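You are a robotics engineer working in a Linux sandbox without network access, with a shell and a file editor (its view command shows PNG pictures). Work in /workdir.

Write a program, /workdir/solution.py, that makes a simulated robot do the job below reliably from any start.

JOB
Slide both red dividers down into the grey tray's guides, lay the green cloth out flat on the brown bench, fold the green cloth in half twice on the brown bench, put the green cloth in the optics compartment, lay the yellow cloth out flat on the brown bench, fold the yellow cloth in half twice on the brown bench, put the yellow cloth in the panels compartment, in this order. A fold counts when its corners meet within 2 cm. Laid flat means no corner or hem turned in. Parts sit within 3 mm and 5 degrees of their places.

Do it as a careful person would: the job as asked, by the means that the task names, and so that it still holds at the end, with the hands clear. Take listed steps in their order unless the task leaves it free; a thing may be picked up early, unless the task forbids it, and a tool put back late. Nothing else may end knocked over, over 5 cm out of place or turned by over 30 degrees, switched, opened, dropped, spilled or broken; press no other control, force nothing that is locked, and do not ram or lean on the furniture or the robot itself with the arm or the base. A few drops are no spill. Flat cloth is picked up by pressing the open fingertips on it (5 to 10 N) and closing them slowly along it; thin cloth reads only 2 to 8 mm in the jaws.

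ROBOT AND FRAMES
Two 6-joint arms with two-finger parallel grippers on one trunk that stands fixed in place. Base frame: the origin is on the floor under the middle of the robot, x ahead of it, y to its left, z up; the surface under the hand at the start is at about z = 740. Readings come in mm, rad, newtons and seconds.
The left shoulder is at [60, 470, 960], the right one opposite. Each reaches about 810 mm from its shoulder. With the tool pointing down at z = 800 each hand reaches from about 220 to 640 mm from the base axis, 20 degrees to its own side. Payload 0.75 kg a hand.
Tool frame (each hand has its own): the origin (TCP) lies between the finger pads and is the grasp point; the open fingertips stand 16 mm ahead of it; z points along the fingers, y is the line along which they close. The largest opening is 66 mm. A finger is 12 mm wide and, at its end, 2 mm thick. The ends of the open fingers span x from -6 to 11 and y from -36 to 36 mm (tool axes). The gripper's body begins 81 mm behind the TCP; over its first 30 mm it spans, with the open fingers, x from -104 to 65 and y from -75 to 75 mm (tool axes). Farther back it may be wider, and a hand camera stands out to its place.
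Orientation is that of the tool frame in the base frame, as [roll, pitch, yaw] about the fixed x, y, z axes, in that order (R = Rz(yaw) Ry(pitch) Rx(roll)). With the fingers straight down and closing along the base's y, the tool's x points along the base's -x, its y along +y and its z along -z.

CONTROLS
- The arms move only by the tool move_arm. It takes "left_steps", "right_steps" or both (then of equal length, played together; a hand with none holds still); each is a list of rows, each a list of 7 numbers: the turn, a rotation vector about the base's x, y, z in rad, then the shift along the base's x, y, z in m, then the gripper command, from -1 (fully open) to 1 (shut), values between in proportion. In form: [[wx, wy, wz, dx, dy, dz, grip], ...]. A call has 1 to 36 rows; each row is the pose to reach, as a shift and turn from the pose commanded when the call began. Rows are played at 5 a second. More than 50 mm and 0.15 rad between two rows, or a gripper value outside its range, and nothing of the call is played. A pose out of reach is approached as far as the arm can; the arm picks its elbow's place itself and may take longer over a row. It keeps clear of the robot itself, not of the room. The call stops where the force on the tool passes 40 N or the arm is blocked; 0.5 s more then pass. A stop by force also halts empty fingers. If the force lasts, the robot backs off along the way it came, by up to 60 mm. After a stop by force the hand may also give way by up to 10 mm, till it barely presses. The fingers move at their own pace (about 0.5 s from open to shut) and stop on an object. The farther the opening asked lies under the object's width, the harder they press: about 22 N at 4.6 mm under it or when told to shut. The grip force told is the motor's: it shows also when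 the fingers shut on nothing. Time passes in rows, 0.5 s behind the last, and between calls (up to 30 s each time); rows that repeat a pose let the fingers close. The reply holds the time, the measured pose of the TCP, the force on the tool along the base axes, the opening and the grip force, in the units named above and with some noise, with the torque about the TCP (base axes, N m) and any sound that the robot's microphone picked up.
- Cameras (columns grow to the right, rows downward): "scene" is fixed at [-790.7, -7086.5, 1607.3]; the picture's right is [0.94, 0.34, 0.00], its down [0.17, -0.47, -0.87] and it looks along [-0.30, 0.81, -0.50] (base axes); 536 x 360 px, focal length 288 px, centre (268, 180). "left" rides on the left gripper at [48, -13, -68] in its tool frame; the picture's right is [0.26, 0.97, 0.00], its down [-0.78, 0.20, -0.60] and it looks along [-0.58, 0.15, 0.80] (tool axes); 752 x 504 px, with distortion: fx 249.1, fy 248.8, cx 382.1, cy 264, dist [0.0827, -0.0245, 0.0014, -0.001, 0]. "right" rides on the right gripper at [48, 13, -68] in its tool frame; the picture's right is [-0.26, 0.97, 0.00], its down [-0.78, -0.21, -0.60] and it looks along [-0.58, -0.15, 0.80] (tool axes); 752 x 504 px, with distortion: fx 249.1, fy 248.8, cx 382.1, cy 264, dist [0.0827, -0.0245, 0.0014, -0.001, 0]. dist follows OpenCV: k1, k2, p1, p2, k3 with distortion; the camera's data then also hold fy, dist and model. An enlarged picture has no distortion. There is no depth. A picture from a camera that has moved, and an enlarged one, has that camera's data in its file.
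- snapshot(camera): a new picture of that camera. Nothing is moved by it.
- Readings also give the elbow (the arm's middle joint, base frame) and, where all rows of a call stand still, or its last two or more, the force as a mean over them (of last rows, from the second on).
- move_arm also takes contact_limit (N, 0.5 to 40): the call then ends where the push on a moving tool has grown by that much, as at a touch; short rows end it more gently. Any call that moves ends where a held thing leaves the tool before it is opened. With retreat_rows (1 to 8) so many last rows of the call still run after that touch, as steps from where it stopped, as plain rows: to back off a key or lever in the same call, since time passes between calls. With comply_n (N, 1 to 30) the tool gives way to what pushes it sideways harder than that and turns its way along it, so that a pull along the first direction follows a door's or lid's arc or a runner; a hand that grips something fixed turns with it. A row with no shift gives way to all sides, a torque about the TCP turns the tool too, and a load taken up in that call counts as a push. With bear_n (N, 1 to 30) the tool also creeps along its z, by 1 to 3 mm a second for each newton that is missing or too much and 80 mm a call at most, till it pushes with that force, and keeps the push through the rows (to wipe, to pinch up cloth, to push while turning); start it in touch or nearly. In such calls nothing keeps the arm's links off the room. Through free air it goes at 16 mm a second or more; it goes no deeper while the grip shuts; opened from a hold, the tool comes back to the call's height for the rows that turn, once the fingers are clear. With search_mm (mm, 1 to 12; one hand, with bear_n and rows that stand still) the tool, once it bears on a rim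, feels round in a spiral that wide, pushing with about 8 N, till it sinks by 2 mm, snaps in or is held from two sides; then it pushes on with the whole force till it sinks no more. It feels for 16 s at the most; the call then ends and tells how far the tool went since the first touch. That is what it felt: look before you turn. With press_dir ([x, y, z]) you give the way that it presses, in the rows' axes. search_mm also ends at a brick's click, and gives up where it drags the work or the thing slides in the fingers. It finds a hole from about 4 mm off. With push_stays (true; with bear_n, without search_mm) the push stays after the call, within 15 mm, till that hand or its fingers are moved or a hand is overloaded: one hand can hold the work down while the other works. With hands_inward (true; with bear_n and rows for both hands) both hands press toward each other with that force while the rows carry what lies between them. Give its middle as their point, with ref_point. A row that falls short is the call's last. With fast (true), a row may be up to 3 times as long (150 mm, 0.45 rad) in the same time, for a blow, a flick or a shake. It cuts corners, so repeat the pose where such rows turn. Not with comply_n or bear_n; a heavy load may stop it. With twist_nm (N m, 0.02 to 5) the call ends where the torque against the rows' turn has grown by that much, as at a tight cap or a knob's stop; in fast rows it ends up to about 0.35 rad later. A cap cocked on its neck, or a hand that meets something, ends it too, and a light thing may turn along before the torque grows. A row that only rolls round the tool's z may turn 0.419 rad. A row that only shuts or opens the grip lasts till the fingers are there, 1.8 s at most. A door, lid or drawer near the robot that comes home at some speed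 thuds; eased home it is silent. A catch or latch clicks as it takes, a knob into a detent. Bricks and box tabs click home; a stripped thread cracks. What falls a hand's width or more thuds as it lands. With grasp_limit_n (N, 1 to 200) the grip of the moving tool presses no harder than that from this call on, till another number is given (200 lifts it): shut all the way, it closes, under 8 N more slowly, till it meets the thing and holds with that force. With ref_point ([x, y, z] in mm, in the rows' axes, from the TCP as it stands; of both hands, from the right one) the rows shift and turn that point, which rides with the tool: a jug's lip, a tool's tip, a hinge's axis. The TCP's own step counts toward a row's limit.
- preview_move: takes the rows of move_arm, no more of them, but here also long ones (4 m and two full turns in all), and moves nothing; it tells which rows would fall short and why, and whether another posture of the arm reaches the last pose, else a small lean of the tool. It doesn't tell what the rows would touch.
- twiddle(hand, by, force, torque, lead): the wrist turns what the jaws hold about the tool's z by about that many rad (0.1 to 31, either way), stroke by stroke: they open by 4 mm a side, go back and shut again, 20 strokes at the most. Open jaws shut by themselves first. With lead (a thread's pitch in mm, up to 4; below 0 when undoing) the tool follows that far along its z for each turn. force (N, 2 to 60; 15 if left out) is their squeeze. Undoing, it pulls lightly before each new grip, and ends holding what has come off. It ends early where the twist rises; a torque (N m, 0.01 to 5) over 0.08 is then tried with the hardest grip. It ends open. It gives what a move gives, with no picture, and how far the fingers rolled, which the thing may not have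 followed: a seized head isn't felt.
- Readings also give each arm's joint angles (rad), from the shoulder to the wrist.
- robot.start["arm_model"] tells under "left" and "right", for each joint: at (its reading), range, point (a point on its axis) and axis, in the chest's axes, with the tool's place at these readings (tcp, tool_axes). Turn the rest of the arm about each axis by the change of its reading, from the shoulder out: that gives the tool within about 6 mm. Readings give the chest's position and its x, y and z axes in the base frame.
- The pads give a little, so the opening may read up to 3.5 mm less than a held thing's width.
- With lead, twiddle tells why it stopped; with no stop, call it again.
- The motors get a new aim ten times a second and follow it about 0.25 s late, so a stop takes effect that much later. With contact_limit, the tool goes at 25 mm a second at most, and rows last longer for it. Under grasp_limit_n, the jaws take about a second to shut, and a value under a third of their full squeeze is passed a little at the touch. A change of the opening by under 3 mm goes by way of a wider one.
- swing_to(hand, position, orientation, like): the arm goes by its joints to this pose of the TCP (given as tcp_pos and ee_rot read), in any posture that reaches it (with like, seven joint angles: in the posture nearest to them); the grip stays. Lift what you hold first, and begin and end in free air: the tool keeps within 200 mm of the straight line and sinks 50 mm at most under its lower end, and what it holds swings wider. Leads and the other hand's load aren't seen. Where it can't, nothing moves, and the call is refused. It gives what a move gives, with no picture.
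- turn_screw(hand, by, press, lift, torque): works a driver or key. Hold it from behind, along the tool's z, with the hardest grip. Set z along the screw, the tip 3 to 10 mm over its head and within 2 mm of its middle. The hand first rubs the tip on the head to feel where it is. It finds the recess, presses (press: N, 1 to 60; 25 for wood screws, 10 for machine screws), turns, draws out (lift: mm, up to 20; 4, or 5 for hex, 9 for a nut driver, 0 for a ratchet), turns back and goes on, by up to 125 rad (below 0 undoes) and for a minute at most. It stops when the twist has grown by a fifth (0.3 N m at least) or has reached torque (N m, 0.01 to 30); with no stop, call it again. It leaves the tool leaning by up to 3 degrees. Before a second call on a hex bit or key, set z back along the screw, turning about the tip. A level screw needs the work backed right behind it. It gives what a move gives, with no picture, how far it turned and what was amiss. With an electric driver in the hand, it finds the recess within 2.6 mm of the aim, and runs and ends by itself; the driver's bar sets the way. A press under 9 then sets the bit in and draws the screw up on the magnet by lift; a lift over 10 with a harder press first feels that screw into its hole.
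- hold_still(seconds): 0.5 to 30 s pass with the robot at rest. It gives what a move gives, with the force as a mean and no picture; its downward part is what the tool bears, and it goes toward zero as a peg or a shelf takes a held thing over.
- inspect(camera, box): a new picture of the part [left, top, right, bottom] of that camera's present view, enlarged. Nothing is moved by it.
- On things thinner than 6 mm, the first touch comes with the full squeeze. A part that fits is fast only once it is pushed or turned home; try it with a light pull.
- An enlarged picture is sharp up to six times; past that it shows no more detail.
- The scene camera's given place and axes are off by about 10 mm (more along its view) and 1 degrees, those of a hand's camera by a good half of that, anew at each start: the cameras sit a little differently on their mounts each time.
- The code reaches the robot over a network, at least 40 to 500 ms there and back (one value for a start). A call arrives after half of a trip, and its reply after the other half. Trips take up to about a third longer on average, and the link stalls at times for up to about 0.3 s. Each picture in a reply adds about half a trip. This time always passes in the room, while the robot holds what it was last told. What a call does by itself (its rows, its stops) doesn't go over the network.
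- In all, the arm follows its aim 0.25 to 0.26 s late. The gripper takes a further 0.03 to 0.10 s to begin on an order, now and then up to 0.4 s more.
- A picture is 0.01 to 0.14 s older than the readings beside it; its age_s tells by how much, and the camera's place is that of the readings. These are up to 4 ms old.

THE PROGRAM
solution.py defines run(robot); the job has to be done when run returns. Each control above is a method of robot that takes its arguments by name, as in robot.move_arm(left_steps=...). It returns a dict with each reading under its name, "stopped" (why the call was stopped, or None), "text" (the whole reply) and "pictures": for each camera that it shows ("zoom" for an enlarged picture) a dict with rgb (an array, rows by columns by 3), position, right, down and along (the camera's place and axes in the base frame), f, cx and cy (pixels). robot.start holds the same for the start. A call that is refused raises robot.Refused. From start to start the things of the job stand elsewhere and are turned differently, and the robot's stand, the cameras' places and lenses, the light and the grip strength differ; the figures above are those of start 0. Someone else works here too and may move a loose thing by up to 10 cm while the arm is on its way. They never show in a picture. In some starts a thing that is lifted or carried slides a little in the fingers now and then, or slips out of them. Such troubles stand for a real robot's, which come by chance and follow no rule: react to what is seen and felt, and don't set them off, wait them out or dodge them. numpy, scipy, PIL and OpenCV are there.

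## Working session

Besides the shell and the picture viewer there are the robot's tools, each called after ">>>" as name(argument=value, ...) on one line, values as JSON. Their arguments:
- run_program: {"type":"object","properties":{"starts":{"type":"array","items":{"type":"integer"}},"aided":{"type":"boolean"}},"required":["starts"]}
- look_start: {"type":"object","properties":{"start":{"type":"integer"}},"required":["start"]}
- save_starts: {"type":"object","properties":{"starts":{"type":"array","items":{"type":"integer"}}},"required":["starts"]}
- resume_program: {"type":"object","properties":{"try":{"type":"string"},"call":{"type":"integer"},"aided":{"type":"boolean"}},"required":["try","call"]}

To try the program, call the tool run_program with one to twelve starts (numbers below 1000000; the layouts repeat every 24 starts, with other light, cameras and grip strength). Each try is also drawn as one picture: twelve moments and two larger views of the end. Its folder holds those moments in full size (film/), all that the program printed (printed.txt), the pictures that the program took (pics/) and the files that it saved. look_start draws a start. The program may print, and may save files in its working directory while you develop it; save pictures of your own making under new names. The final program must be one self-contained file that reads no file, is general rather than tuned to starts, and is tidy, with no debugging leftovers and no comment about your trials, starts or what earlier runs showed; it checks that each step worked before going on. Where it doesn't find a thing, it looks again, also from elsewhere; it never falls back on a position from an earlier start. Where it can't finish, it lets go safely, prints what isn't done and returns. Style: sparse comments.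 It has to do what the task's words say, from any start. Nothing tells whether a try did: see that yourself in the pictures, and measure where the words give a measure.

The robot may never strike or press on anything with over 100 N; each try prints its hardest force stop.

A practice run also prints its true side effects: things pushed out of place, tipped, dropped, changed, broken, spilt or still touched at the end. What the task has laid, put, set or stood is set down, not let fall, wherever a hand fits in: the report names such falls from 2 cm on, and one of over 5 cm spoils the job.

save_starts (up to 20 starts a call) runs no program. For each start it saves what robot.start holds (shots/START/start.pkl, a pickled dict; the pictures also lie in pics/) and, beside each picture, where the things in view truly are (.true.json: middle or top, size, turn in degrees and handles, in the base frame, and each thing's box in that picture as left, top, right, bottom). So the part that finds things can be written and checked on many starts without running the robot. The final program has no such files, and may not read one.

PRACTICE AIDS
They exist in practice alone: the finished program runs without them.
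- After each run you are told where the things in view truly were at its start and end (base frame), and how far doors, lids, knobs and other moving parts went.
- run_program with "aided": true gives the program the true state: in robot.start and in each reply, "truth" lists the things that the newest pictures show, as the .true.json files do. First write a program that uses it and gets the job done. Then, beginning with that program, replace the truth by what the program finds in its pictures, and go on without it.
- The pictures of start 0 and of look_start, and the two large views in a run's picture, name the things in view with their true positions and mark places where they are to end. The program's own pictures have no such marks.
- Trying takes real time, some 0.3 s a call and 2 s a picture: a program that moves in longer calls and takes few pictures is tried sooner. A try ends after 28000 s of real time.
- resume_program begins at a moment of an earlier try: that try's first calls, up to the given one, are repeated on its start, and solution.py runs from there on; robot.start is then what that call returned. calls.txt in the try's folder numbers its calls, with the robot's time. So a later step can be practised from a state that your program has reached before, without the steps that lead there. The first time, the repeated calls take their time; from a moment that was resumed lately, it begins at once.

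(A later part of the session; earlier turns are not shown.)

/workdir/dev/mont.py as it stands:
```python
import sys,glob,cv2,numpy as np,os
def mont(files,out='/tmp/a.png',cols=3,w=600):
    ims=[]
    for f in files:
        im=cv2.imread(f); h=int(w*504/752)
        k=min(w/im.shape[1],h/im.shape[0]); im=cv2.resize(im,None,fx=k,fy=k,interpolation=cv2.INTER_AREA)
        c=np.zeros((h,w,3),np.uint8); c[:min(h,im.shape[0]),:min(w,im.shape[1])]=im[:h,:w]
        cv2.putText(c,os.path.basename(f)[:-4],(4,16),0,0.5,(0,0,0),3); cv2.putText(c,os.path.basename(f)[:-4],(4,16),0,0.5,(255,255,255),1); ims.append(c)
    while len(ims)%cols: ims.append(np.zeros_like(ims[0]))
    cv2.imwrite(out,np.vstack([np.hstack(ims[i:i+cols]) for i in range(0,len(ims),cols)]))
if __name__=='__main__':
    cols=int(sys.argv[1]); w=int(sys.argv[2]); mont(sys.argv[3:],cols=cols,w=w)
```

```bash
cd /workdir && cat src/p9_cloth.py src/pa_fold.py
```

```text
class Spreader:
    """Finds one cloth and brings it to lie flat in front of the robot."""

    def __init__(self, cell, colour, views):
        self.cell, self.colour, self.hands = cell, colour, Hands(cell)
        self.edge = cell.scene.bench.corners()[:, 0].min()
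        self.random = np.random.default_rng(0)
        # Where the hands last let go, and how likely it was a corner that they held.
        self.marks, self.by_hem = [], False
        self.best, self.stale, self.missed, self.touches = 0.0, 0, 0, []
        self.locate(views)

    def locate(self, views):
        scene = self.cell.scene
        self.where = Sheet(views, self.colour, scene.tray, scene.bench.centre, reach=(400, 650), cell=4, height=10).centre

    def beside_tray(self, width):
        """The y nearest to the robot's middle at which something this wide lies clear of the tray."""
        return max(self.cell.scene.tray.corners()[:, 1].max() + 25 + width / 2, 0)

    @property
    def place(self):
        """The middle of the flat cloth."""
        return vec(max(self.edge + 13, 280) + CLOTH_SIDE / 2, self.beside_tray(CLOTH_SIDE))

    def look(self, reach=230):
        """The cloth as both cameras see it from above."""
        cell = self.cell
        for attempt in range(4):
            cell.go({arm: (*cell.viewpoint(arm, raised(self.where)), MAX_OPENING) for arm in cell.arms}, rest=1)
            views = [cell.snap(arm, ring(self.where, reach) if reach < 400 else None) for arm in cell.arms]
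            try:
                sheet = Sheet(views, self.colour, cell.scene.tray, self.where)
            except Failure:
                self.locate(cell.look_round())
            else:
                inside = norm(sheet.outline - self.where).max() < reach + 10
                self.where = sheet.centre
                if inside or sheet.sure.mean() > 0.97 or attempt > 1:
                    trace_sheet(self, sheet)  #dbg
                    return sheet
            reach = 400
        raise Failure(f"the {self.colour} cloth isn't in sight")

    def rated_tips(self, sheet):
        """The tips. What hung lowest is a corner, and now lies farthest from where the hands let go."""
        first = []
        if self.marks:
            offsets, span = sheet.outline - self.marks[0][0], self.marks[-1][0] - self.marks[0][0]
            first = [np.argmax(np.abs(offsets @ across(span)) if span.any() else norm(offsets))]
        tips = sheet.tips(*first)
        for xy, trust in self.marks:
            tip = min(tips, key=lambda tip: norm(tip.xy - xy))
            if norm(tip.xy - xy) < 75:
                tip.trust, tip.held = max(0.8 * trust, 0.2) * np.interp(tip.angle, [1.8, 2.4], [1, 0.5]), True
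        if first and not tips[0].held:
            tips[0].trust = np.interp(tips[0].angle, [1.9, 2.5], [1, 0.5])
        return tips[:7]

    def choose_pair(self, sheet, least, doubt):
        """Grips at the two tips that are most likely the ends of one hem, or None."""
        options, doubled = [], sheet.cover < 0.58
        for a, b in permutations(self.rated_tips(sheet), 2):
            length, stray = norm(b.xy - a.xy), sheet.waviness(a, b)
            # A square corner of a doubled cloth may be two corners.
            grips = [(top_grip if doubled and tip.angle > 1.25 and not tip.held else tip_grip)(tip) for tip in (a, b)]
            worth = a.trust * b.trust * np.interp(length, [140, 200, 245, 280, 310], [0.3, 0.7, 1, 1, 0.6])
            flaws = stray / 30 + abs(length - CLOTH_SIDE) / 40 + np.maximum(vec(a.angle, b.angle) - 1.75, 0).sum()
            if a.held and b.held and doubled:
                worth *= 0.3
            elif flaws < 2 and doubled:
                worth += (2 - flaws) * max(a.trust, b.trust) / 2
            elif flaws < 2 and min(a.angle, b.angle) > 1.0:
                # An edge that didn't lay the cloth flat may be a fold.
                tried = a.held and b.held and self.by_hem and self.stale
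                options.append(((worth + 2 - flaws) * (0.45 if tried else 1), hem_grips(sheet, a.index, b.index)))
            options.append((worth, grips))
        options = [(worth * np.exp(doubt * self.random.normal()), grips) for worth, grips in options
                   if worth > least and norm(grips[0].xy - grips[1].xy) > 135]
        for worth, grips in sorted(options, key=lambda option: -option[0])[:10]:
            choices = [dict(zip(self.cell.arms, order)) for order in (grips, grips[::-1])
                       if unit(order[0].xy - order[1].xy)[1] > -0.35]
            plans = [(plan[0], choice) for choice in choices for plan in [self.hands.plan(choice)] if plan]
            trace("pair" if plans else "no way", worth, [(g.xy.round().tolist(), g.opening, round(float(g.trust), 2)) for g in grips])  #dbg
            if plans:
                return min(plans, key=lambda plan: plan[0])[1]
        return None

    def lay(self, grips, sheet, turn_over):
        """Lifts the cloth with both hands and lays it down; one held by a hem keeps its face, or is turned over."""
        cell, hands = self.cell, self.hands
        left, right = (grips[arm] for arm in cell.arms)
        by_hem = left.scoops
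        outward = vec(-1 if by_hem and (left.jaw @ across(left.xy - right.xy) > 0) != turn_over else 1, 0)
        hands.take(grips, sheet if by_hem else None)
        trace_cloth(self, "took")  #dbg
        self.marks = []
        yaws = hands.lift_pair(raised((LIFTED_X, self.place[1]), 300))
        hands.check_hold(grips)
        if by_hem:
            yaws = {arm: -arm.side * np.pi / 2 for arm in yaws}
        hands.stretch(CLOTH_SIDE - 2 * CORNER_INSET if by_hem else 1.35 * CLOTH_SIDE)
        hands.check_hold(grips)
        span = norm(cell.left.tip - cell.right.tip)
        y = self.beside_tray(span + (2 * CORNER_INSET if by_hem else 70))
        x = self.place[0] + outward[0] * (CLOTH_SIDE / 2 - HEM_DEPTH + 2) if by_hem \
            else max(self.edge, 255) + np.interp(span, [160, 220], [215, 245])
        if outward[0] > 0:
            hands.drape(y, self.edge, x, yaws)
        else:
            hands.fling(y, x, yaws)
        trace_cloth(self, f"laid {outward[0]}")  #dbg
        self.marks = [(arm.tip[:2], grips[arm].trust) for arm in cell.arms]
        self.where, self.by_hem = (cell.left.tip + cell.right.tip)[:2] / 2 - 105 * outward, by_hem
        hands.release(cell.arms, outward, 12)

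    def lift_by_tip(self, sheet, arms, missed=0):
        """Takes a tip with one hand, or a heap by its middle, and lifts the cloth clear of the bench."""
        tray = self.cell.scene.tray
        tips = sorted(self.rated_tips(sheet), key=lambda tip: -tip.trust * norm(tip.xy - sheet.centre) * self.random.uniform(1, 1.3))
        grips = [(top_grip if missed % 2 or tip.angle > 1.3 else tip_grip)(tip) for tip in tips]
        spots = [sheet.centre] + [(sheet.centre + tip.xy) / 2 for tip in tips]
        if tray.clearance(sheet.centre) < 30:
            spots = sorted(sheet.points[::7], key=lambda xy: norm(compartments(tray) - xy).min())[:1] + spots
        heap = [Grip(xy, vec(0, 1), 60, 0.3) for xy in spots]
        for arm, grip in product(arms, heap + grips if missed > 1 or tray.clearance(sheet.centre) < 0 else grips + heap):
            in_tray = tray.clearance(grip.xy) < 0
            if (not in_tray or norm(compartments(tray) - grip.xy).min() < 40) and self.hands.plan({arm: grip}):
                break
        else:
            raise Failure(f"the {self.colour} cloth is out of reach")
        self.hands.take({arm: grip}, floor=in_tray * (TRAY_FLOOR - BENCH_Z))
        self.marks = []
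        inward = arm.shoulder[:2] + direction(arm.bearing(arm.tip)) * np.clip(norm((arm.tip - arm.shoulder)[:2]), 330, 560)
        inward[0] = max(inward[0], self.edge + 90)
        self.cell.move({arm: [self.hands.held_pose(arm, raised(arm.tip, 170), *yaw_and_lean(arm.pose[1])),
                              self.hands.held_pose(arm, raised(inward, 365), arm.bearing(arm.tip))]}, step=30)
        self.hands.check_hold([arm])
        return arm, grip.trust

    def draw_out(self, arm, trust=0.3):
        """Lays the cloth that hangs from this hand out in a line that both hands reach."""
        cell, hands, way = self.cell, self.hands, vec(0, arm.side)
        start = vec(self.place[0] - 5, self.beside_tray(200) - 85 if arm is cell.left else 100)
        top, room = raised(start, 365), np.inf if arm is cell.left else start[1] - cell.scene.tray.corners()[:, 1].max() - 50
        cell.move({arm: [hands.held_pose(arm, raised(arm.tip, 365), arm.bearing(arm.tip)), hands.held_pose(arm, top, arm.bearing(top))],
                   cell.other(arm): [(*cell.viewpoint(cell.other(arm), raised(start, 110), height=300, back=350), MAX_OPENING)]},
                  step=30, rest=3)
        hands.check_hold([arm])
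        length = np.clip(hang_length(cell.snap(cell.other(arm)), self.colour, arm.tip), 170, 360)
        trace("hang", length, true_cloth(self.colour) and I(arm.tip[2] - true_cloth(self.colour)[0][:, 2]))  #dbg
        path = [(0, min(length + 15, 365)), (25, length - 20), (0.6 * length, 0.42 * length), (length, 30), (length + 25, 8)]
        cell.move({arm: [hands.held_pose(arm, raised(start + way * min(far, room), height), arm.bearing(start), -0.4 * way * far / length)
                         for far, height in path]}, step=22, rest=1)
        self.marks = [(arm.tip[:2], trust)]
        self.where = arm.tip[:2] - way * min(length, room) / 2
        hands.release([arm], way, 12)

    def make_room(self, other_cloth):
        """Moves this cloth out of the way of the work on the other one."""
        cell, arm = self.cell, self.cell.left
        zones = [Box(raised((self.place[0] + 100, self.beside_tray(400))), np.eye(3), [265, 195, 1]),
                 Box(raised(self.place + [-50, 140]), np.eye(3), [120, 200, 1])]
        for attempt in range(5):
            sheet = self.look()
            if min(zone.clearance(sheet.outline).min() for zone in zones) > 10 - 15 * attempt:
                return
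            grid = Plan(cell.scene.bench.centre, (350, 600), 15).xy.reshape(-1, 2)
            grid = grid[np.abs(norm(grid - arm.shoulder[:2]) - 490) < 130]
            room = np.min([zone.clearance(grid) for zone in zones]
                          + [norm(grid - other_cloth) - 90, -cell.scene.bench.clearance(grid)], 0)
            goal = grid[np.argmax(np.minimum(room, 150) - 0.05 * norm(grid - self.place))]
            trace("park", goal, room.max())  #dbg
            try:
                self.lift_by_tip(sheet, [arm], attempt)
                cell.move({arm: [self.hands.held_pose(arm, raised(goal, height), arm.bearing(goal))
                                 for height in (365, 365, 365, 200, 20)]}, step=22, rest=1)
                self.where = goal
            except Failure as failure:
                trace_failure(failure)  #dbg
            self.put_down()

    def lies_square(self, sheet):
        return sheet.cover > 0.94 and np.abs(sheet.measures()[1] - CLOTH_SIDE).max() < 13.5 \
            and norm(sheet.centre - self.place) < 28

    def touch_due(self, sheet):
        """What a cloth that lies square still needs before it is folded, or None."""
        corners, _, gaps = sheet.measures()
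        skew = np.ptp(norm(corners[:2] - corners[2:]))
        for touch, flaw, limits in ((self.square_up, skew, (7, 11)), (self.smooth_corners, gaps.max(), (7.5, 11))):
            done = self.touches.count(touch)
            if done < len(limits) and flaw > limits[done]:
                return touch
        return None

    def lies_flat(self, sheet):
        return self.lies_square(sheet) and not self.touch_due(sheet) and sheet.measures()[2].max() < 11

    def smooth_corners(self, sheet):
        """Strokes out the corners that are turned in."""
        corners, _, gaps = sheet.measures()
        for pair in ((0, 3), (1, 2)):
            self.hands.smooth({arm: (corners[i], unit(corners[i] - sheet.centre)) for arm, i in zip(self.cell.arms, pair)
                               if gaps[i] > 6.5}, min(2.2 * gaps[list(pair)].max() + 16, 62))

    def square_up(self, sheet):
        """Draws the shorter diagonal out to the length of the other one."""
        corners = quadrangle(sheet.outline)
        diagonals = corners[:2] - corners[2:]
        short = norm(diagonals).argmin()
        way = unit(diagonals[short])
        self.hands.draw_apart({arm: Grip(corner - arm.side * 24 * way, way, 0, 0.5)
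                               for arm, corner in zip(self.cell.arms, corners[short::2])}, np.ptp(norm(diagonals)) / 2 + 6)

    def spread(self, sheet):
        """One step toward lying flat."""
        cell = self.cell
        touch = not self.missed and self.lies_square(sheet) and self.touch_due(sheet)
        if touch:
            self.touches.append(touch)
            return touch(sheet)
        self.best, self.stale = (sheet.cover, 0) if sheet.cover > self.best + 0.03 else (self.best, self.stale + 1)
        # A corner that no stroke brings out is tucked under.
        turn_over, self.touches = self.smooth_corners in self.touches or self.stale % 3 == 2, []
        astray = cell.scene.bench.clearance(sheet.outline).max() > 15 or cell.scene.tray.clearance(sheet.centre) < 30
        grips = None
        if sheet.cover > 0.33 or self.marks:
            least = 0.12 if self.stale < np.interp(sheet.cover, [0.52, 0.7], [4, 10]) else 0.9
            grips = self.choose_pair(sheet, least, 0.07 * self.stale + 0.3 * self.missed)
        if grips:
            return self.lay(grips, sheet, turn_over)
        arms = cell.arms if (sheet.centre[1] > -60) != (self.missed % 3 == 2) else cell.arms[::-1]
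        self.draw_out(*self.lift_by_tip(sheet, arms, self.missed + astray))
        self.best = 0.0

    def put_down(self):
        """Lowers whatever the hands hold to the bench, and lets go."""
        cell, hands = self.cell, self.hands
        holding = [arm for arm in cell.arms if hands.holds(arm)]
        with suppress(Failure):
            if len(holding) == 1 and holding[0].tip[2] > BENCH_Z + 150:
                return self.draw_out(holding[0])
        if holding:
            middle = np.mean([arm.tip for arm in holding], 0)
            shift = vec(max(self.edge + 0.6 * (middle[2] - BENCH_Z) - middle[0], 0), 0, 0)
            self.where = (middle + shift)[:2]
            with suppress(Failure):
                cell.move({arm: [hands.held_pose(arm, tip, *yaw_and_lean(arm.pose[1])) for tip in
                                 (arm.tip + shift, raised(arm.tip + shift, 14 + 40 * (cell.scene.tray.clearance(arm.tip) < 25)))]
                           for arm in holding}, step=22)
        cell.let_go()
MOST_STEPS, MOST_MISSES = 60, 8
# How far the hands take the cloth from its edge, and how far the doubled end then stands out of the hand.
RIDGE_INSET, END_DEPTH, PACK_INSET, END_OVERHANG = 14.0, 26.0, 15.0, 16.0
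STRIP_REACH = 550.0
# The doubled end's way down onto the other one: distance left, height, and the fingers' backward lean.
END_WAY = [(125, 108, 0.35), (80, 104, 0.5), (45, 84, 0.7), (18, 55, 0.7), (4, 30, 0.7), (0, 15, 0.7)]


def is_folded(sheet, folds, slack=0.0):
    """Whether the silhouette is that of the cloth with its edges meeting, folded once or twice."""
    if abs(sheet.cover * 2 ** folds - 1) > 0.16:
        return False
    corners, sides, gaps = sheet.measures()
    excess = sides - CLOTH_SIDE / np.tile([2, folds], 2)
    trace("folded?", folds, excess.round(), gaps.round(), overshoot(sheet.outline, corners))  #dbg
    return max(np.abs(excess).max() - 17, gaps.max() - 12 - 2.5 * folds, overshoot(sheet.outline, corners) - 12) < slack


class ClothWork(Spreader):
    """Spreads, folds and stows one cloth."""

    def run(self, compartment):
        """Goes on by what each look shows; a fold that fails is begun again from the flat cloth."""
        folds = 0
        for _ in range(MOST_STEPS):
            try:
                sheet = self.look((230, 190, 130)[folds])
                hopeful = self.missed < 2
                if hopeful and folds == 2 and is_folded(sheet, 2):
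                    trace("RES F2", spread_of(self.colour))  #dbg
                    trace_close(self, sheet)  #dbg
                    if self.cell.scene.tray.clearance(sheet.centre) > -40:
                        self.stow(sheet, compartment)
                    if self.lies_stowed(compartment):
                        return
                    folds = 0
                elif hopeful and folds and is_folded(sheet, 1):
                    trace("RES F1", pairs_of(self.colour))  #dbg
                    folds = 2
                    self.second_fold(sheet)
                elif hopeful and self.lies_flat(sheet):
                    trace("RES flat", flat_of(self.colour))  #dbg
                    folds, self.marks, self.best, self.touches = 1, [], 0.0, []
                    self.first_fold(sheet)
                else:
                    if folds: trace("RES undone", folds, spread_of(self.colour), pairs_of(self.colour))  #dbg
                    folds = 0
                    self.spread(sheet)
                self.missed = 0
            except Failure as failure:
                trace_failure(failure)  #dbg
                self.missed += 1
                self.put_down()
                if self.missed >= MOST_MISSES:
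                    raise
        raise Failure(f"the {self.colour} cloth doesn't stay folded")

    def first_fold(self, sheet):
        """Lifts the cloth by the middles of its side hems, so that it hangs doubled, and draws it over the bench's edge."""
        cell, hands, (left, right) = self.cell, self.hands, self.cell.arms
        far_left, near_left, near_right, far_right = quadrangle(sheet.outline)
        along = unit(far_left + near_left - far_right - near_right)
        skew = (far_left + far_right - near_left - near_right) @ along / 8
        ends = {left: (far_left + near_left) / 2 + skew * across(along), right: (far_right + near_right) / 2 - skew * across(along)}
        trace("skew", skew)  #dbg
        hands.take({arm: Grip(end - arm.side * RIDGE_INSET * along, across(along), 35, 3.5, facing=-arm.side * along)
                    for arm, end in ends.items()}, sheet, push=10, widenings=[0])
        trace_cloth(self, "took")  #dbg
        yaws = {arm: -arm.side * np.pi / 2 for arm in cell.arms}
        middle, span, turn = (left.tip + right.tip) / 2, norm(left.tip - right.tip), wrap(heading(along) - np.pi / 2)
        hands.move_pair([hands.pair_poses(raised(middle, 60), span, {arm: yaws[arm] + turn for arm in yaws}, turn),
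                         hands.pair_poses(raised(middle, 135), span, yaws)], step=16, rest=2)
        trace_cloth(self, "hanging")  #dbg
        hands.check_hold(cell.arms)
        x = max(self.edge + 22, 275) + CLOTH_SIDE / 4
        y = left.shoulder[1] - np.sqrt(STRIP_REACH ** 2 - (x - 27 - left.shoulder[0]) ** 2) + CLOTH_SIDE / 2 - 9
        way = [(self.edge - 20, 135, -0.4), (self.edge - 15, 75, -0.5), (self.edge + 40, 45, -0.5), (self.edge + 85, 25, -0.35),
               (x + 30, 15, -0.4), (x + 50, 10, -0.4)]
        hands.move_pair(hands.pair_way(way, y, yaws), step=16, rest=1)
        trace_cloth(self, "laid")  #dbg
        self.where = vec(x, (left.tip[1] + right.tip[1]) / 2)
        hands.release(cell.arms, vec(1, 0), 22, rise=0)

    def second_fold(self, sheet):
        """Lifts the doubled cloth's right end, drawing the rest after it, and lays it on the left end."""
        cell, hands, (arm, watcher) = self.cell, self.hands, self.cell.arms
        far_left, near_left, near_right, far_right = quadrangle(sheet.outline)
        end, other_end = (near + 52 * unit(far - near) for near, far in ((near_right, far_right), (near_left, far_left)))
        outward = unit(end - other_end)
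        end = sheet.outline[norm(sheet.outline - end).argmin()]
        hands.take({arm: scoop(end, outward, END_DEPTH, steps=(4.5, 1.8))}, sheet)
        trace_cloth(self, "took")  #dbg
        start, (yaw, lean), shift = arm.tip[:2], yaw_and_lean(arm.pose[1]), 155 * outward
        cell.move({arm: [hands.held_pose(arm, raised(start + far * outward, height), yaw, lean, 0.3)
                         for far, height in ((10, 50), (115, 70), (115, 115))],
                   watcher: [cell.viewpoint(watcher, raised(other_end + shift), height=330, back=330)]}, step=12, rest=1)
        trace_cloth(self, "drawn")  #dbg
        hands.check_hold([arm])
        view = cell.snap(watcher, ring(other_end + shift, 120))
        trace_image('hang', view.rgb[..., ::-1])  #dbg
        moved, misfit = sheet.motion_seen([view], other_end, 90, [10, 20, 0.1], shift)
        if misfit > 4:
            raise Failure("the lower half has moved")
        self.where = moved((far_left + near_left) / 2 + outward * CLOTH_SIDE / 4)
        goal, way = moved(other_end + END_OVERHANG * outward), moved(other_end) - moved(other_end + outward)
        yaw += wrap(heading(way) - heading(-outward))
        path = [hands.held_pose(arm, raised(goal - far * way, height), yaw, -lean * way, 0.3) for far, height, lean in END_WAY]
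        cell.move({arm: path}, step=14, rest=1)
        cell.settle({arm: path[-1]}, within=2, tries=1)
        trace_cloth(self, "turned")  #dbg
        trace_image('hang', cell.snap(watcher, ring(other_end + shift, 120)).rgb[..., ::-1])  #dbg
        hands.release([arm], way, 25, 3)

    def stow(self, sheet, compartment):
        """Takes the folded cloth by its closed corner and draws it low over the tray's rim into the compartment."""
        cell, hands, arm = self.cell, self.hands, self.cell.right
        cell.look_into_tray()
        goal, axes = compartments(cell.scene.tray)[compartment], cell.scene.tray.R[:2, :2]
        _, open_corner, _, corner = quadrangle(sheet.outline)
        outward, diagonal = unit(corner - open_corner), heading(axes @ (np.sign(np.diag(axes)) * [1, -1]))
        hands.take({arm: Grip(corner - PACK_INSET * outward, across(outward), 42, 6)}, sheet)
        trace_cloth(self, "took")  #dbg
        # On the way to the far compartment the dividers hold one side of the cloth back, so that it trails askew.
        way, askew = direction(diagonal - 0.05 * compartment), direction(diagonal - 0.22 * compartment)
        yaw = yaw_and_lean(arm.pose[1])[0] + wrap(heading(way) - heading(outward))
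        end = goal + askew * (CLOTH_SIDE / 4 * np.sqrt(2) - PACK_INSET)
        path = [(arm.tip[:2] + 30 * outward, 30, 0)] + [(end - far * way, height, lean) for far, height, lean in (
            (250, 55, 0), (170, 60, 0), (75, 55, 0), (35, 32, 0.15), (0, 15, 0.25))]
        cell.move({arm: [hands.held_pose(arm, raised(xy, height), yaw, lean * way) for xy, height, lean in path]}, step=10, rest=1)
        trace_cloth(self, "laid")  #dbg
        self.where = goal
        hands.release([arm], way, 6, rise=0, opening=20)

    def lies_stowed(self, compartment):
        cell = self.cell
        goal = compartments(cell.scene.tray)[compartment]
        cell.park(cell.left)
        sheet = Sheet([cell.look_at_compartment(goal)], self.colour, cell.scene.tray, goal, reach=200, cell=1, height=7)
        trace_sheet(self, sheet)  #dbg
        trace("RES stow", spread_of(self.colour), I(sheet.centre - goal))  #dbg
        inside = np.abs((sheet.outline - goal) @ cell.scene.tray.R[:2, :2]) < COMPARTMENT_HALF + 14
        return is_folded(sheet, 2, slack=9) and inside.all()
```

```bash
cd /workdir && ls -d tries/098* runs/098* 2>/dev/null | head; cat dev/seg.sh dev/sum.sh dev/picof.py | head -60; cat dev/dbg.py
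```

```text
runs/098_start30
runs/098_start32
runs/098_start33
runs/098_start37
runs/098_start40
runs/098_start46
#!/bin/bash
# seg.sh RUN from to [width]
awk -v a=$2 -v b=$3 '{ if (match($0,/ c[0-9]+ /)) n=substr($0,RSTART+2,RLENGTH-3)+0; if (n>=a && n<=b) print }' /workdir/runs/$1/out.txt | sed -e 's/np.float64(\([^)]*\))/\1/g' -e 's/^\[[0-9]*s \(c[0-9]*\) r[0-9]*\]/\1/' -e 's/, /,/g' | cut -c1-${4:-190}
#!/bin/bash
cd /workdir; for r in runs/$1_*; do echo "== $r $(grep -c 'look green' $r/out.txt) $(grep -c 'look yellow' $r/out.txt) $(tail -n 1 $r/out.txt | cut -d']' -f1)"; grep -E "${2:-RES|FAIL|CRASH|Error|Failure}" $r/out.txt | sed -e 's/np.float64(\([^)]*\))/\1/g' -e 's/ r[0-9]*\]/]/' -e 's/, /,/g' | cut -c1-${3:-150}; done
import sys,glob,pickle,os
def views(run):
    f=open(f'/workdir/runs/{run}/rec.pkl','rb'); out=[]
    while True:
        try: r=pickle.load(f)
        except EOFError: break
        if r[0]=='view': out.append(r)
    fs=sorted([p for p in glob.glob(f'/workdir/runs/{run}/pics/*.png') if not os.path.basename(p).startswith('000')],key=lambda p:int(os.path.basename(p).split('_')[0]))
    fs=fs[len(fs)-len(out):]
    return {r[1]:(p,r) for r,p in zip(out,fs)}
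if __name__=='__main__':
    for a in sys.argv[1:]:
        run,*ns=a.split(':'); v=views(run)
        for n in ns:
            lo,hi=(n.split('-')+[n])[:2]
            for k in v:
                if int(lo)<=k<=int(hi): print(v[k][0])
import pickle as _pk, time as _tm, os as _os
np.set_printoptions(precision=2, suppress=True, linewidth=200)
_LOG = {"t": 0.0, "n": 0, "t0": _tm.time(), "pics": 0, "out": None, "truth": None}
def trace(*a):
    if _LOG["out"] is None: _LOG["out"] = open(_os.environ.get("TRACE", "out.txt"), "a")
    print(f"[{_LOG['t']:.0f}s c{_LOG['n']} r{_tm.time()-_LOG['t0']:.0f}]", *[round(float(x), 2) if isinstance(x, (float, np.floating)) else x for x in a], file=_LOG["out"], flush=True)
def _rec(*a):
    with open("rec.pkl", "ab") as f: _pk.dump(a, f)
def trace_call(steps, options):
    _rec("call", steps, options)
def trace_reply(m, reply):
    _LOG["t"] = reply["time_s"]; _LOG["n"] += 1
    _rec("reply", {k: v for k, v in reply.items() if k != "pictures"})
    if reply["stopped"]: trace("STOP", reply["stopped"][:110])
    for line in reply["text"].splitlines():
        if "sound" in line or "heard" in line or "short" in line or "reach" in line: trace("TEXT", line[:200])
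def trace_view(view, reply, tag):
    _LOG["n"] += 1; _LOG["pics"] += 1; _LOG["truth"] = reply.get("truth")
    view.id = _LOG["n"]
    _rec("view", _LOG["n"], tag, view.arm.name, dict(K=view.K, dist=view.dist, told=view.told, p=view.p, R=view.R, q=view.arm.q, width=view.width, mount=view.arm.mount), reply.get("truth"))
def truth(name):
    return [t for t in _LOG["truth"] or [] if t["name"] == name]
def trace_image(name, im):
    cv2.imwrite(f"d_{_LOG['n']:04d}_{name}.png", im)
def trace_box(view, *boxes):
    im = view.rgb[..., ::-1].copy()
    for box, col in zip(boxes[::-1], [(0, 255, 0), (255, 200, 0)]):
        c = box.corners()
        for i, j in box.outline(view.p):
            px = view.project(np.linspace(c[i], c[j], 20)); cv2.polylines(im, [np.rint(px * 16).astype(np.int32)], False, col, 1, cv2.LINE_AA, 4)
    cv2.imwrite(f"d_{_LOG['n']:04d}_box.jpg", im)
def true_cloth(colour):
    t = truth(colour + ' cloth')
    return (np.array(t[0]['own_corners']) + _LOG.get('off', 0), t[0]['lies_open'], t[0]['top_z']) if t else None
def trace_truth(tag, colour):
    t = true_cloth(colour)
    trace(tag, *([(t[0] - [0, 0, 740]).round().astype(int).tolist(), t[1], t[2] - 740] if t else ['no truth']))
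def trace_cloth(work, tag):
    if not _LOG.get('aided'): return
    c = work.cell
    arms = [a for a in c.arms if a.opening == 0] or c.arms
    c.snap(arms[0])
    trace_truth(tag + ' ' + ' '.join(f"{a.name[0]}{(a.tip - [0, 0, 740]).round().astype(int).tolist()}w{a.width}" for a in arms), work.colour)
def trace_sheet(work, sh):
    ims = []
    for v in sh.views:
        px = v.project(raised(sh.plan.xy, 2)).astype(np.float32)
        ims.append(cv2.remap(v.rgb[..., ::-1], px[..., 0], px[..., 1], cv2.INTER_LINEAR))
    im = np.max(ims, 0).copy()
    cv2.polylines(im, [np.rint(sh.plan.cells(sh.outline)).astype(np.int32)], True, (255, 255, 255), 1)
    for t in sh.tips()[:7]: cv2.circle(im, tuple(int(x) for x in sh.plan.cells(t.xy)), int(2 + 8 * t.trust), (0, 0, 255), 1)
    t = true_cloth(work.colour)
    if t:
        for p in t[0]: cv2.drawMarker(im, tuple(int(x) for x in sh.plan.cells(p)), (255, 0, 0), cv2.MARKER_CROSS, 7, 1)
    cx, cy = np.clip(sh.plan.cells(sh.centre).astype(int), 150, im.shape[0] - 150)
    cv2.imwrite(f"d_{_LOG['n']:04d}_sheet.jpg", np.rot90(im[cy - 150:cy + 150, cx - 150:cx + 150][::-1], 1))
    try:
        q = quadrangle(sh.outline)
        trace(f"look {work.colour} area {sh.cover:.3f} sure {sh.sure.mean():.2f} sides", sh.measures()[1].round(), 'gaps', norm(sh.outline[:, None] - q).min(0).round(1), q.round().astype(int).tolist())
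    except Exception as e: trace('look', sh.cover, repr(e))
    trace_truth('   truth', work.colour)
def trace_start(robot, c):
    b = [t for t in robot.start.get('truth', []) if t['name'] == 'brown bench']
    _LOG['aided'] = 'truth' in robot.start
    if b: _LOG['off'] = np.r_[c.scene.bench.centre[:2] - b[0]['top'][:2], 0]
    _pk.dump(({a.name: (a.errors, a.mount, a.told_mount) for a in c.arms}, [(b.centre, b.R, b.half) for b in (c.scene.bench, c.scene.tray)], _LOG.get('off')), open('state.pkl', 'wb'))
class _Proxy:
    def __init__(s, robot, start): s.r, s.start = robot, start
    def __getattr__(s, k): return getattr(s.r, k)
def resumed(robot, base):
    st = int(base.split('start')[-1])
    c = Cell(_Proxy(robot, _pk.load(open(f'/workdir/shots/{st}/start.pkl', 'rb'))))
    arms, boxes, _LOG['off'] = _pk.load(open(f'/workdir/runs/{base}/state.pkl', 'rb'))
    _LOG['aided'] = True
    if _LOG['off'] is None: _LOG['off'] = 0
    for a in c.arms:
        a.errors, a.mount, a.told_mount = arms[a.name]; a.read(robot.start); a.aimed = a.fine_q
        a.opening = 0 if a.width < 14 else a.width
    c.scene = Scene.__new__(Scene); c.scene.bench, c.scene.tray = [Box(*b) for b in boxes]
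    _pk.dump((arms, boxes, _LOG['off']), open('state.pkl', 'wb'))
    return c
def next_job():
    L = open('/workdir/dev/queue.txt').read().splitlines()
    open('/workdir/dev/queue.txt', 'w').write('\n'.join(L[1:]))
    return L[0]
def result(*a):
    print(_os.path.basename(_os.getcwd()), *a, file=open('/workdir/dev/results.txt', 'a'), flush=True)

def I(a): return np.rint(a).astype(int).tolist()
def spread_of(colour):
    t = true_cloth(colour)
    if t is None: return 'no truth'
    p = t[0]; d = norm(p[:, None] - p)
    return f"max {d.max():.0f} pairs {np.sort(d[np.triu_indices(4, 1)])[:2].round()} open {t[1]} top {t[2] - 740}"

def trace_failure(f):
    import traceback
    trace("FAIL", f, '<', ' '.join(f"{x.name}" for x in traceback.extract_tb(f.__traceback__)[1:]))
def lay_variant(work, way, far, near): return way

def trace_miss(h, grips):
    for a in grips:
        if not h.holds(a): trace_image('miss', h.cell.snap(a).rgb[..., ::-1])
def work_on(c, colour, where):
    w = ClothWork.__new__(ClothWork)
    w.cell, w.colour, w.hands, w.edge, w.where, w.marks = c, colour, Hands(c), c.scene.bench.corners()[:, 0].min(), vec(*where), []
    w.by_hem = False; w.random = np.random.default_rng(0); w.best, w.stale, w.missed, w.touches = 0.0, 0, 0, []
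    return w
def watch(c, arm, target, height=260, back=330):
    pose=c.viewpoint(arm, raised(target, 20), height=height, back=back); old=c.rest_pose
    c.rest_pose=lambda a: pose if a is arm else old(a)
    def shot(tag, where=target, r=110):
        pts=np.vstack([raised(np.array(where)[:2]+r*direction(np.arange(8)*np.pi/4),z) for z in (0,50)])
        trace_image('w'+tag, c.snap(arm, pts).rgb[..., ::-1])
    return shot

def trace_watch(work, tag, r=130):
    if not _LOG.get('watch'): return
    c = work.cell; arm = c.left if c.left.opening else c.right; p = c.other(arm).tip
    pose = c.viewpoint(arm, p - 50 * UP, height=260, back=330)
    c.go({arm: pose}, rest=1)
    trace_image('w' + tag, c.snap(arm, np.vstack([raised(p[:2] + r * direction(np.arange(8) * np.pi / 4), z) for z in (0, p[2] - 740)])).rgb[..., ::-1])

def pairs_of(colour):
    t = true_cloth(colour)
    if t is None: return 'no truth'
    p = t[0]; o = np.argsort(-p[:, 1]); a, b = (p[sorted(k, key=lambda i: p[i, 2])] for k in (o[:2], o[2:]))
    return f"L{I(a[1] - a[0])} R{I(b[1] - b[0])}"

SQ = dict(inset=24, extra=6)
def flat_of(colour):
    t = true_cloth(colour)
    if t is None: return 'no truth'
    p = t[0]; return f"dt {norm(p[0] - p[2]) - norm(p[1] - p[3]):.0f} z {I(p[:, 2] - 740)} open {t[1]} top {t[2] - 740}"

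def trace_close(work, sheet):
    c = work.cell; k = quadrangle(sheet.outline)[1]
    trace_image('close', c.snap(c.left, ring(k + [20, -20], 60)).rgb[..., ::-1])

def trace_both(work, tag):
    if not _LOG.get('aided') or not SQ.get('pics', 1): return
    for a in work.cell.arms: trace_image(tag + a.name[0], work.cell.snap(a).rgb[..., ::-1])
```

```bash
cd /workdir && dev/seg.sh 098_start46 0 110 230 | grep -v "^c[0-9]* mount" | head -60; echo ======; dev/seg.sh 098_start33 0 90 230 | head -50
```

```text
c27 scene [587.6  100.92 725.  ] [600.1  349.28  15.  ] 1.57 [ 479.85 -209.21  757.  ] 0.0 px 0.07 0.83
c27 candidate [525.78 -39.16 760.87] [ 0.   -0.03  1.  ] 270 0.91
c27 candidate [462.33  74.85 760.55] [-0.01 -0.04  1.  ] 283 0.87
c27 candidate [462.33  74.85 760.55] [-0.01 -0.04  1.  ] 283 0.87
c27 candidate [525.79 -39.17 760.87] [ 0.   -0.03  1.  ] 0 0.0
c27 candidate [462.32  74.85 760.57] [-0.01 -0.04  1.  ] 283 0.87
c27 dividers [(array([525.78,-39.16,760.87]),172.7,1.0),(array([462.32, 74.85,760.57]),49.3,1.0)]
c30 refit [-0.26  1.44 -0.74] [ 2.02  0.81 -0.06] [ 19  19   4 112   0  28] 1.0
c32 grasp right 11.1 [ 0.6  -3.46 -3.36] [ 0.45 -0.06] [41.74  0.    0.  ]
c34 fit_held [28.7,29.0,29.1,28.9,13.8,20.8]
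c34 held [-40.63  -0.41  14.18] world [527.48 -42.22 818.48] [ -1.66   0.22 172.44] [([523.0,-43.0,820.0],172.0,0),([458.0,75.0,762.0],49.0,0)]
c36 fit_held [20.3,25.1,25.1,20.7,24.3,16.4]
c36 held [-38.9   -0.03  16.67] world [ 501.07 -210.07  823.79] [ -3.5   -3.27 -89.32] [([499.0,-212.0,825.0],-90.0,5),([458.0,75.0,762.0],49.0,0)]
c36 tray [ 478.72 -204.28  757.  ] 1.79 [50 26 60] 0.79 11.83 [([477.0,-210.0,757.0],-90.0)]
c39 over [ 0.44 -0.68 -1.39]
c40 entered (0,0) [ 89.14  -0.83  12.58 -89.86  -0.46  12.82] [-3.2 -0.4 -0.7]
c41 seated [ 89.05  -0.67  -1.05 -89.95   0.07  -1.19] [-3.   0.1  0.9]
c45 refit [0.18 0.72 0.95] [ 1.24 -0.56 -0.08] [  0  28 111 119   4  19] 1.0
c47 grasp right 11.1 [4.91 0.63 2.52] [0.29 0.34] [-41.69   0.     0.  ]
c49 fit_held [28.3,28.3,28.3,28.3,23.5,23.7]
c49 held [-34.06   0.26  19.41] world [461.3   68.95 803.99] [-0.23  0.63 49.44] [([498.0,-210.0,766.0],-90.0,0),([458.0,67.0,805.0],49.0,1)]
c51 fit_held [21.8,24.4,24.4,24.4,24.4,17.1]
c51 held [-32.16   0.19  21.53] world [ 459.06 -208.86  821.71] [-2.6   2.83 89.91] [([498.0,-210.0,766.0],-90.0,0),([457.0,-210.0,822.0],90.0,4)]
c51 tray [ 479.03 -204.58  757.  ] 1.56 [51 32 52] 0.83 10.57 [([477.0,-210.0,757.0],-90.0)]
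c53 over [ 0.68  0.96 -0.12]
c54 entered (0,0) [ 91.17  -1.8   16.05 -87.83  -0.49  15.22] [-4.8 -0.9  2.8]
c55 seated [ 93.02  -2.1    7.29 -85.97  -0.62   6.27] [-9.2 -5.  19.4]
c61 tray [ 479.64 -209.12  757.  ] -0.04 [137  51  38  25  40  27 142  41] 1.0 0.41 [([477.0,-210.0,757.0],-90.0)]
c61 in tray {1: array([[ 89.11, -1.66, -0.93],
       [-89.89, -2.05, -0.69]]),-1: array([[ 89.06, -3.19, -7.59],
       [-89.82, -0.18, -1.73]])} [([499.0,-210.0,766.0],0),([460.0,-207.0,781.0],10)]
c69 tray [ 479.85 -209.09  757.  ] -0.02 [ 42  26 138  51 134  51  39  26] 1.0 0.24 [([477.0,-210.0,757.0],-90.0)]
c69 in tray {1: array([[ 89.16, -1.91, -0.98],
       [-89.84, -2.19, -0.69]]),-1: array([[ 90.28, -4.67,  0.96],
       [-88.64, -0.34, -2.48]])} [([499.0,-210.0,766.0],0),([461.0,-206.0,781.0],10)]
c73 labels [0.95 0.17] [0.15 0.88]
c77 look yellow area 0.179 sure 1.00 sides [113. 174.  93. 159.] gaps [50.2  4.8  5.1 38.6] [[636,406],[527,436],[525,261],[617,248]]
c77    truth [[510,437,1],[520,354,1],[561,238,1],[609,257,24]] 0.21 76.0
c77 park [612.6  460.92] 195.09
c81 closed [([1.4,-3.5,4.1],4.9)]
c82 took [('l',2.2,-12,0.3)]
c90 look yellow area 0.209 sure 1.00 sides [169. 133.  73. 141.] gaps [8.3 8.9 7.1 0.6] [[723,459],[569,529],[544,399],[611,372]]
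c90    truth [[576,463,21],[553,456,17],[601,442,1],[682,462,1]] 0.24 43.0
c93 look green area 0.297 sure 1.00 sides [148. 220. 118. 137.] gaps [12.6 36.5 39.6 10.9] [[428,414],[290,466],[291,246],[404,278]]
c93    truth [[367,331,1],[307,291,22],[334,239,16],[387,414,1]] 0.31 48.0
c98 closed [([-0.8,-3.2,3.9],1.4)]
c99 took [('l',1.4,-103,0.3)]
c102 hang 299.96 [317,191,7,232]
c108 look green area 0.432 sure 1.00 sides [ 95. 237. 155. 307.] gaps [ 9.9 24.4 10.7 58.4] [[445,257],[351,261],[296,30],[429,-50]]
c108    truth [[367,-29,3],[304,107,7],[430,210,7],[415,70,1]] 0.44 34.0
c108 pair 0.24 [([367.0,12.0],44,1.0),([424.0,246.0],38,0.29)]
======
c27 mount left (np.int64(207),array([-2.97, 0.83, 4.69, 0.01, 0.01, 0.01]))
c27 mount right (np.int64(198),array([ 5.07,-4.98,-9.6 , 0.  , 0.01, 0.01]))
c27 scene [630.08 -42.21 725.  ] [599.89 349.31  15.  ] -1.56 [ 525.27 -353.52  757.  ] 0.01 px 0.09 0.96
c27 candidate [597.71 -56.57 761.57] [ 0.02 -0.03  1.  ] 370 0.97
c27 candidate [379.1  -57.51 763.55] [ 0.01 -0.01  1.  ] 185 0.75
c27 candidate [379.1  -57.51 763.55] [ 0.01 -0.01  1.  ] 185 0.75
c27 candidate [597.71 -56.57 761.57] [ 0.02 -0.03  1.  ] 0 0.0
c27 candidate [378.96 -57.42 764.1 ] [ 0.01 -0.01  1.  ] 200 0.81
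c27 dividers [(array([597.71,-56.57,761.57]),173.8,1.0),(array([378.96,-57.42,764.1 ]),54.3,1.0)]
c30 refit [-0.14 -0.72 -2.93] [ 0.02  0.31 -1.05] [ 10   3 127 112   5  18] 1.0
c32 grasp right 11.2 [ 0.33 -0.66 -1.57] [0. 0.] [-41.38   0.     0.  ]
c34 fit_held [32.0,31.8,31.8,31.8,30.8,27.7]
c34 held [-41.43  -0.7   -1.47] world [376.81 -60.6  815.65] [-0.41  0.24 54.12] [([381.0,-66.0,817.0],54.0,1),([601.0,-64.0,762.0],173.0,0)]
c36 fit_held [31.7,31.7,31.7,31.7,31.8,28.4]
c36 held [-41.35  -0.68  -0.81] world [ 546.22 -352.41  820.51] [ 0.45 -0.23 90.17] [([548.0,-359.0,822.0],90.0,1),([601.0,-64.0,762.0],173.0,0)]
c36 tray [ 525.38 -353.54  757.  ] 0.44 [127   2  40] 1.0 0.12 [([527.0,-360.0,757.0],-90.0)]
c38 over [ 0.17  0.92 -0.47]
c39 entered (0,0) [ 88.72  -0.37  16.82 -90.28  -0.55  16.84] [-4.2 -1.1  0.3]
c40 seated [ 89.    -0.91  -1.34 -90.    -0.76  -1.51] [-5.1 -0.3  1.6]
c44 refit [0.64 0.25 0.22] [ 1.3   0.77 -0.41] [88  4 85 11 29 29] 1.0
c46 grasp right 11.2 [ 1.5  -1.49 -1.59] [0.46 0.05] [56.87  0.   -0.  ]
c48 fit_held [27.7,27.7,27.7,27.7,24.0,21.7]
c48 held [-52.54  -0.52  23.63] world [594.78 -57.76 812.52] [  0.02  -7.26 174.47] [([548.0,-360.0,766.0],90.0,0),([598.0,-65.0,813.0],174.0,5)]
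c50 fit_held [27.9,27.9,27.9,27.9,25.8,22.4]
c50 held [-52.49  -0.57  23.57] world [ 504.15 -350.72  821.58] [-0.34  0.66 90.67] [([548.0,-360.0,766.0],90.0,0),([506.0,-356.0,822.0],90.0,0)]
c50 tray [ 522.83 -352.27  757.  ] 3.57 [33  5 17] 0.27 14.51 [([527.0,-360.0,757.0],-90.0)]
c50 FAIL the tray isn't where it was
c53 fit_held [21.4,22.4,22.4,22.4,21.4,18.2]
c53 held [-52.59   0.07  24.67] world [ 341.65 -121.6   821.3 ] [ -1.74   0.01 -89.53] [([494.0,-166.0,766.0],105.0,0),([346.0,-129.0,821.0],-91.0,3)]
c58 refit [3.22 6.92 4.94] [-3.72 -3.06 -3.36] [51 18  0 18  0  4] 0.98
c71 tray [ 470.7  -165.16  757.  ] 15.44 [  2  52   7  12  26   3 102  24  42 112  41  35  14   4  25   7  32   7] 0.99 252.15 [([474.0,-171.0,757.0],-75.0)]
c71 candidate [ 491.63 -159.78  764.14] [-0.   -0.02  1.  ] 469 0.96
c71 candidate [ 347.96 -123.19  790.23] [0.29 0.08 0.95] 364 0.95
c71 dividers [(array([ 491.63,-159.78, 764.14]),105.4,1.0),(array([ 347.96,-123.19, 790.23]),86.2,0.95)]
c75 tray [ 471.11 -164.97  757.  ] 15.45 [136  43  25  43 115  47] 1.0 0.48 [([474.0,-171.0,757.0],-75.0)]
c75 in tray {1: array([[ 89.35, -0.12, -0.67],
       [-89.65, -0.2 , -0.76]])} [([494.0,-166.0,766.0],0),([351.0,-129.0,791.0],18)]
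c75 candidate [ 491.31 -159.59  765.3 ] [ 0.   -0.03  1.  ] 376 0.9
c75 candidate [ 344.7  -122.95  786.83] [0.28 0.1  0.95] 326 0.92
c75 dividers [(array([ 491.31,-159.59, 765.3 ]),105.5,1.0),(array([ 344.7 ,-122.95, 786.83]),86.2,0.95)]
c78 refit [-1.7  -3.21  2.35] [-0.59  0.46  0.01] [83  5 71 19 12 23] 1.0
c80 grasp right 11.2 [ 3.78 -2.09 -1.28] [0. 0.] [57.03 -0.   -0.  ]
c82 fit_held [31.6,31.6,31.6,31.6,27.8,29.3]
c82 held [-52.92  -0.72  12.74] world [ 345.19 -123.52  843.36] [ 12.55 -12.02  84.87] [([494.0,-166.0,766.0],105.0,0),([349.0,-128.0,844.0],-95.0,16)]
c84 fit_held [32.0,32.0,32.0,32.0,28.5,29.1]
c84 held [-52.86  -0.78  12.56] world [ 450.73 -167.76  822.49] [  0.93  -0.38 105.32] [([494.0,-166.0,766.0],105.0,0),([454.0,-173.0,823.0],-75.0,2)]
c84 tray [ 471.02 -170.54  757.  ] 17.21 [57 11] 0.38 12.35 [([474.0,-171.0,757.0],-75.0)]
c84 FAIL the tray isn't where it was
c87 fit_held [25.8,28.9,28.9,28.9,20.3,27.1]
c87 held [-53.54  -0.95   9.65] world [340.02  36.34 816.58] [  1.78   3.16 -90.36] [([494.0,-166.0,766.0],105.0,0),([346.0,30.0,817.0],89.0,3)]
```

```bash
cd /workdir && ls runs/098_start46/d_00[5-7]* runs/098_start33/d_00[5-8]*; python3 dev/mont.py 2 752 runs/098_start33/d_0050_box.jpg runs/098_start46/d_0051_box.jpg $(ls runs/098_start46/d_0061_box.jpg) $(python3 dev/picof.py 098_start46:59)
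```

```text
runs/098_start33/d_0050_box.jpg
runs/098_start33/d_0053_box.jpg
runs/098_start33/d_0058_box.jpg
runs/098_start33/d_0075_box.jpg
runs/098_start33/d_0078_box.jpg
runs/098_start33/d_0082_box.jpg
runs/098_start33/d_0084_box.jpg
runs/098_start33/d_0087_box.jpg
runs/098_start46/d_0051_box.jpg
runs/098_start46/d_0061_box.jpg
runs/098_start46/d_0069_box.jpg
runs/098_start46/d_0077_sheet.jpg
```

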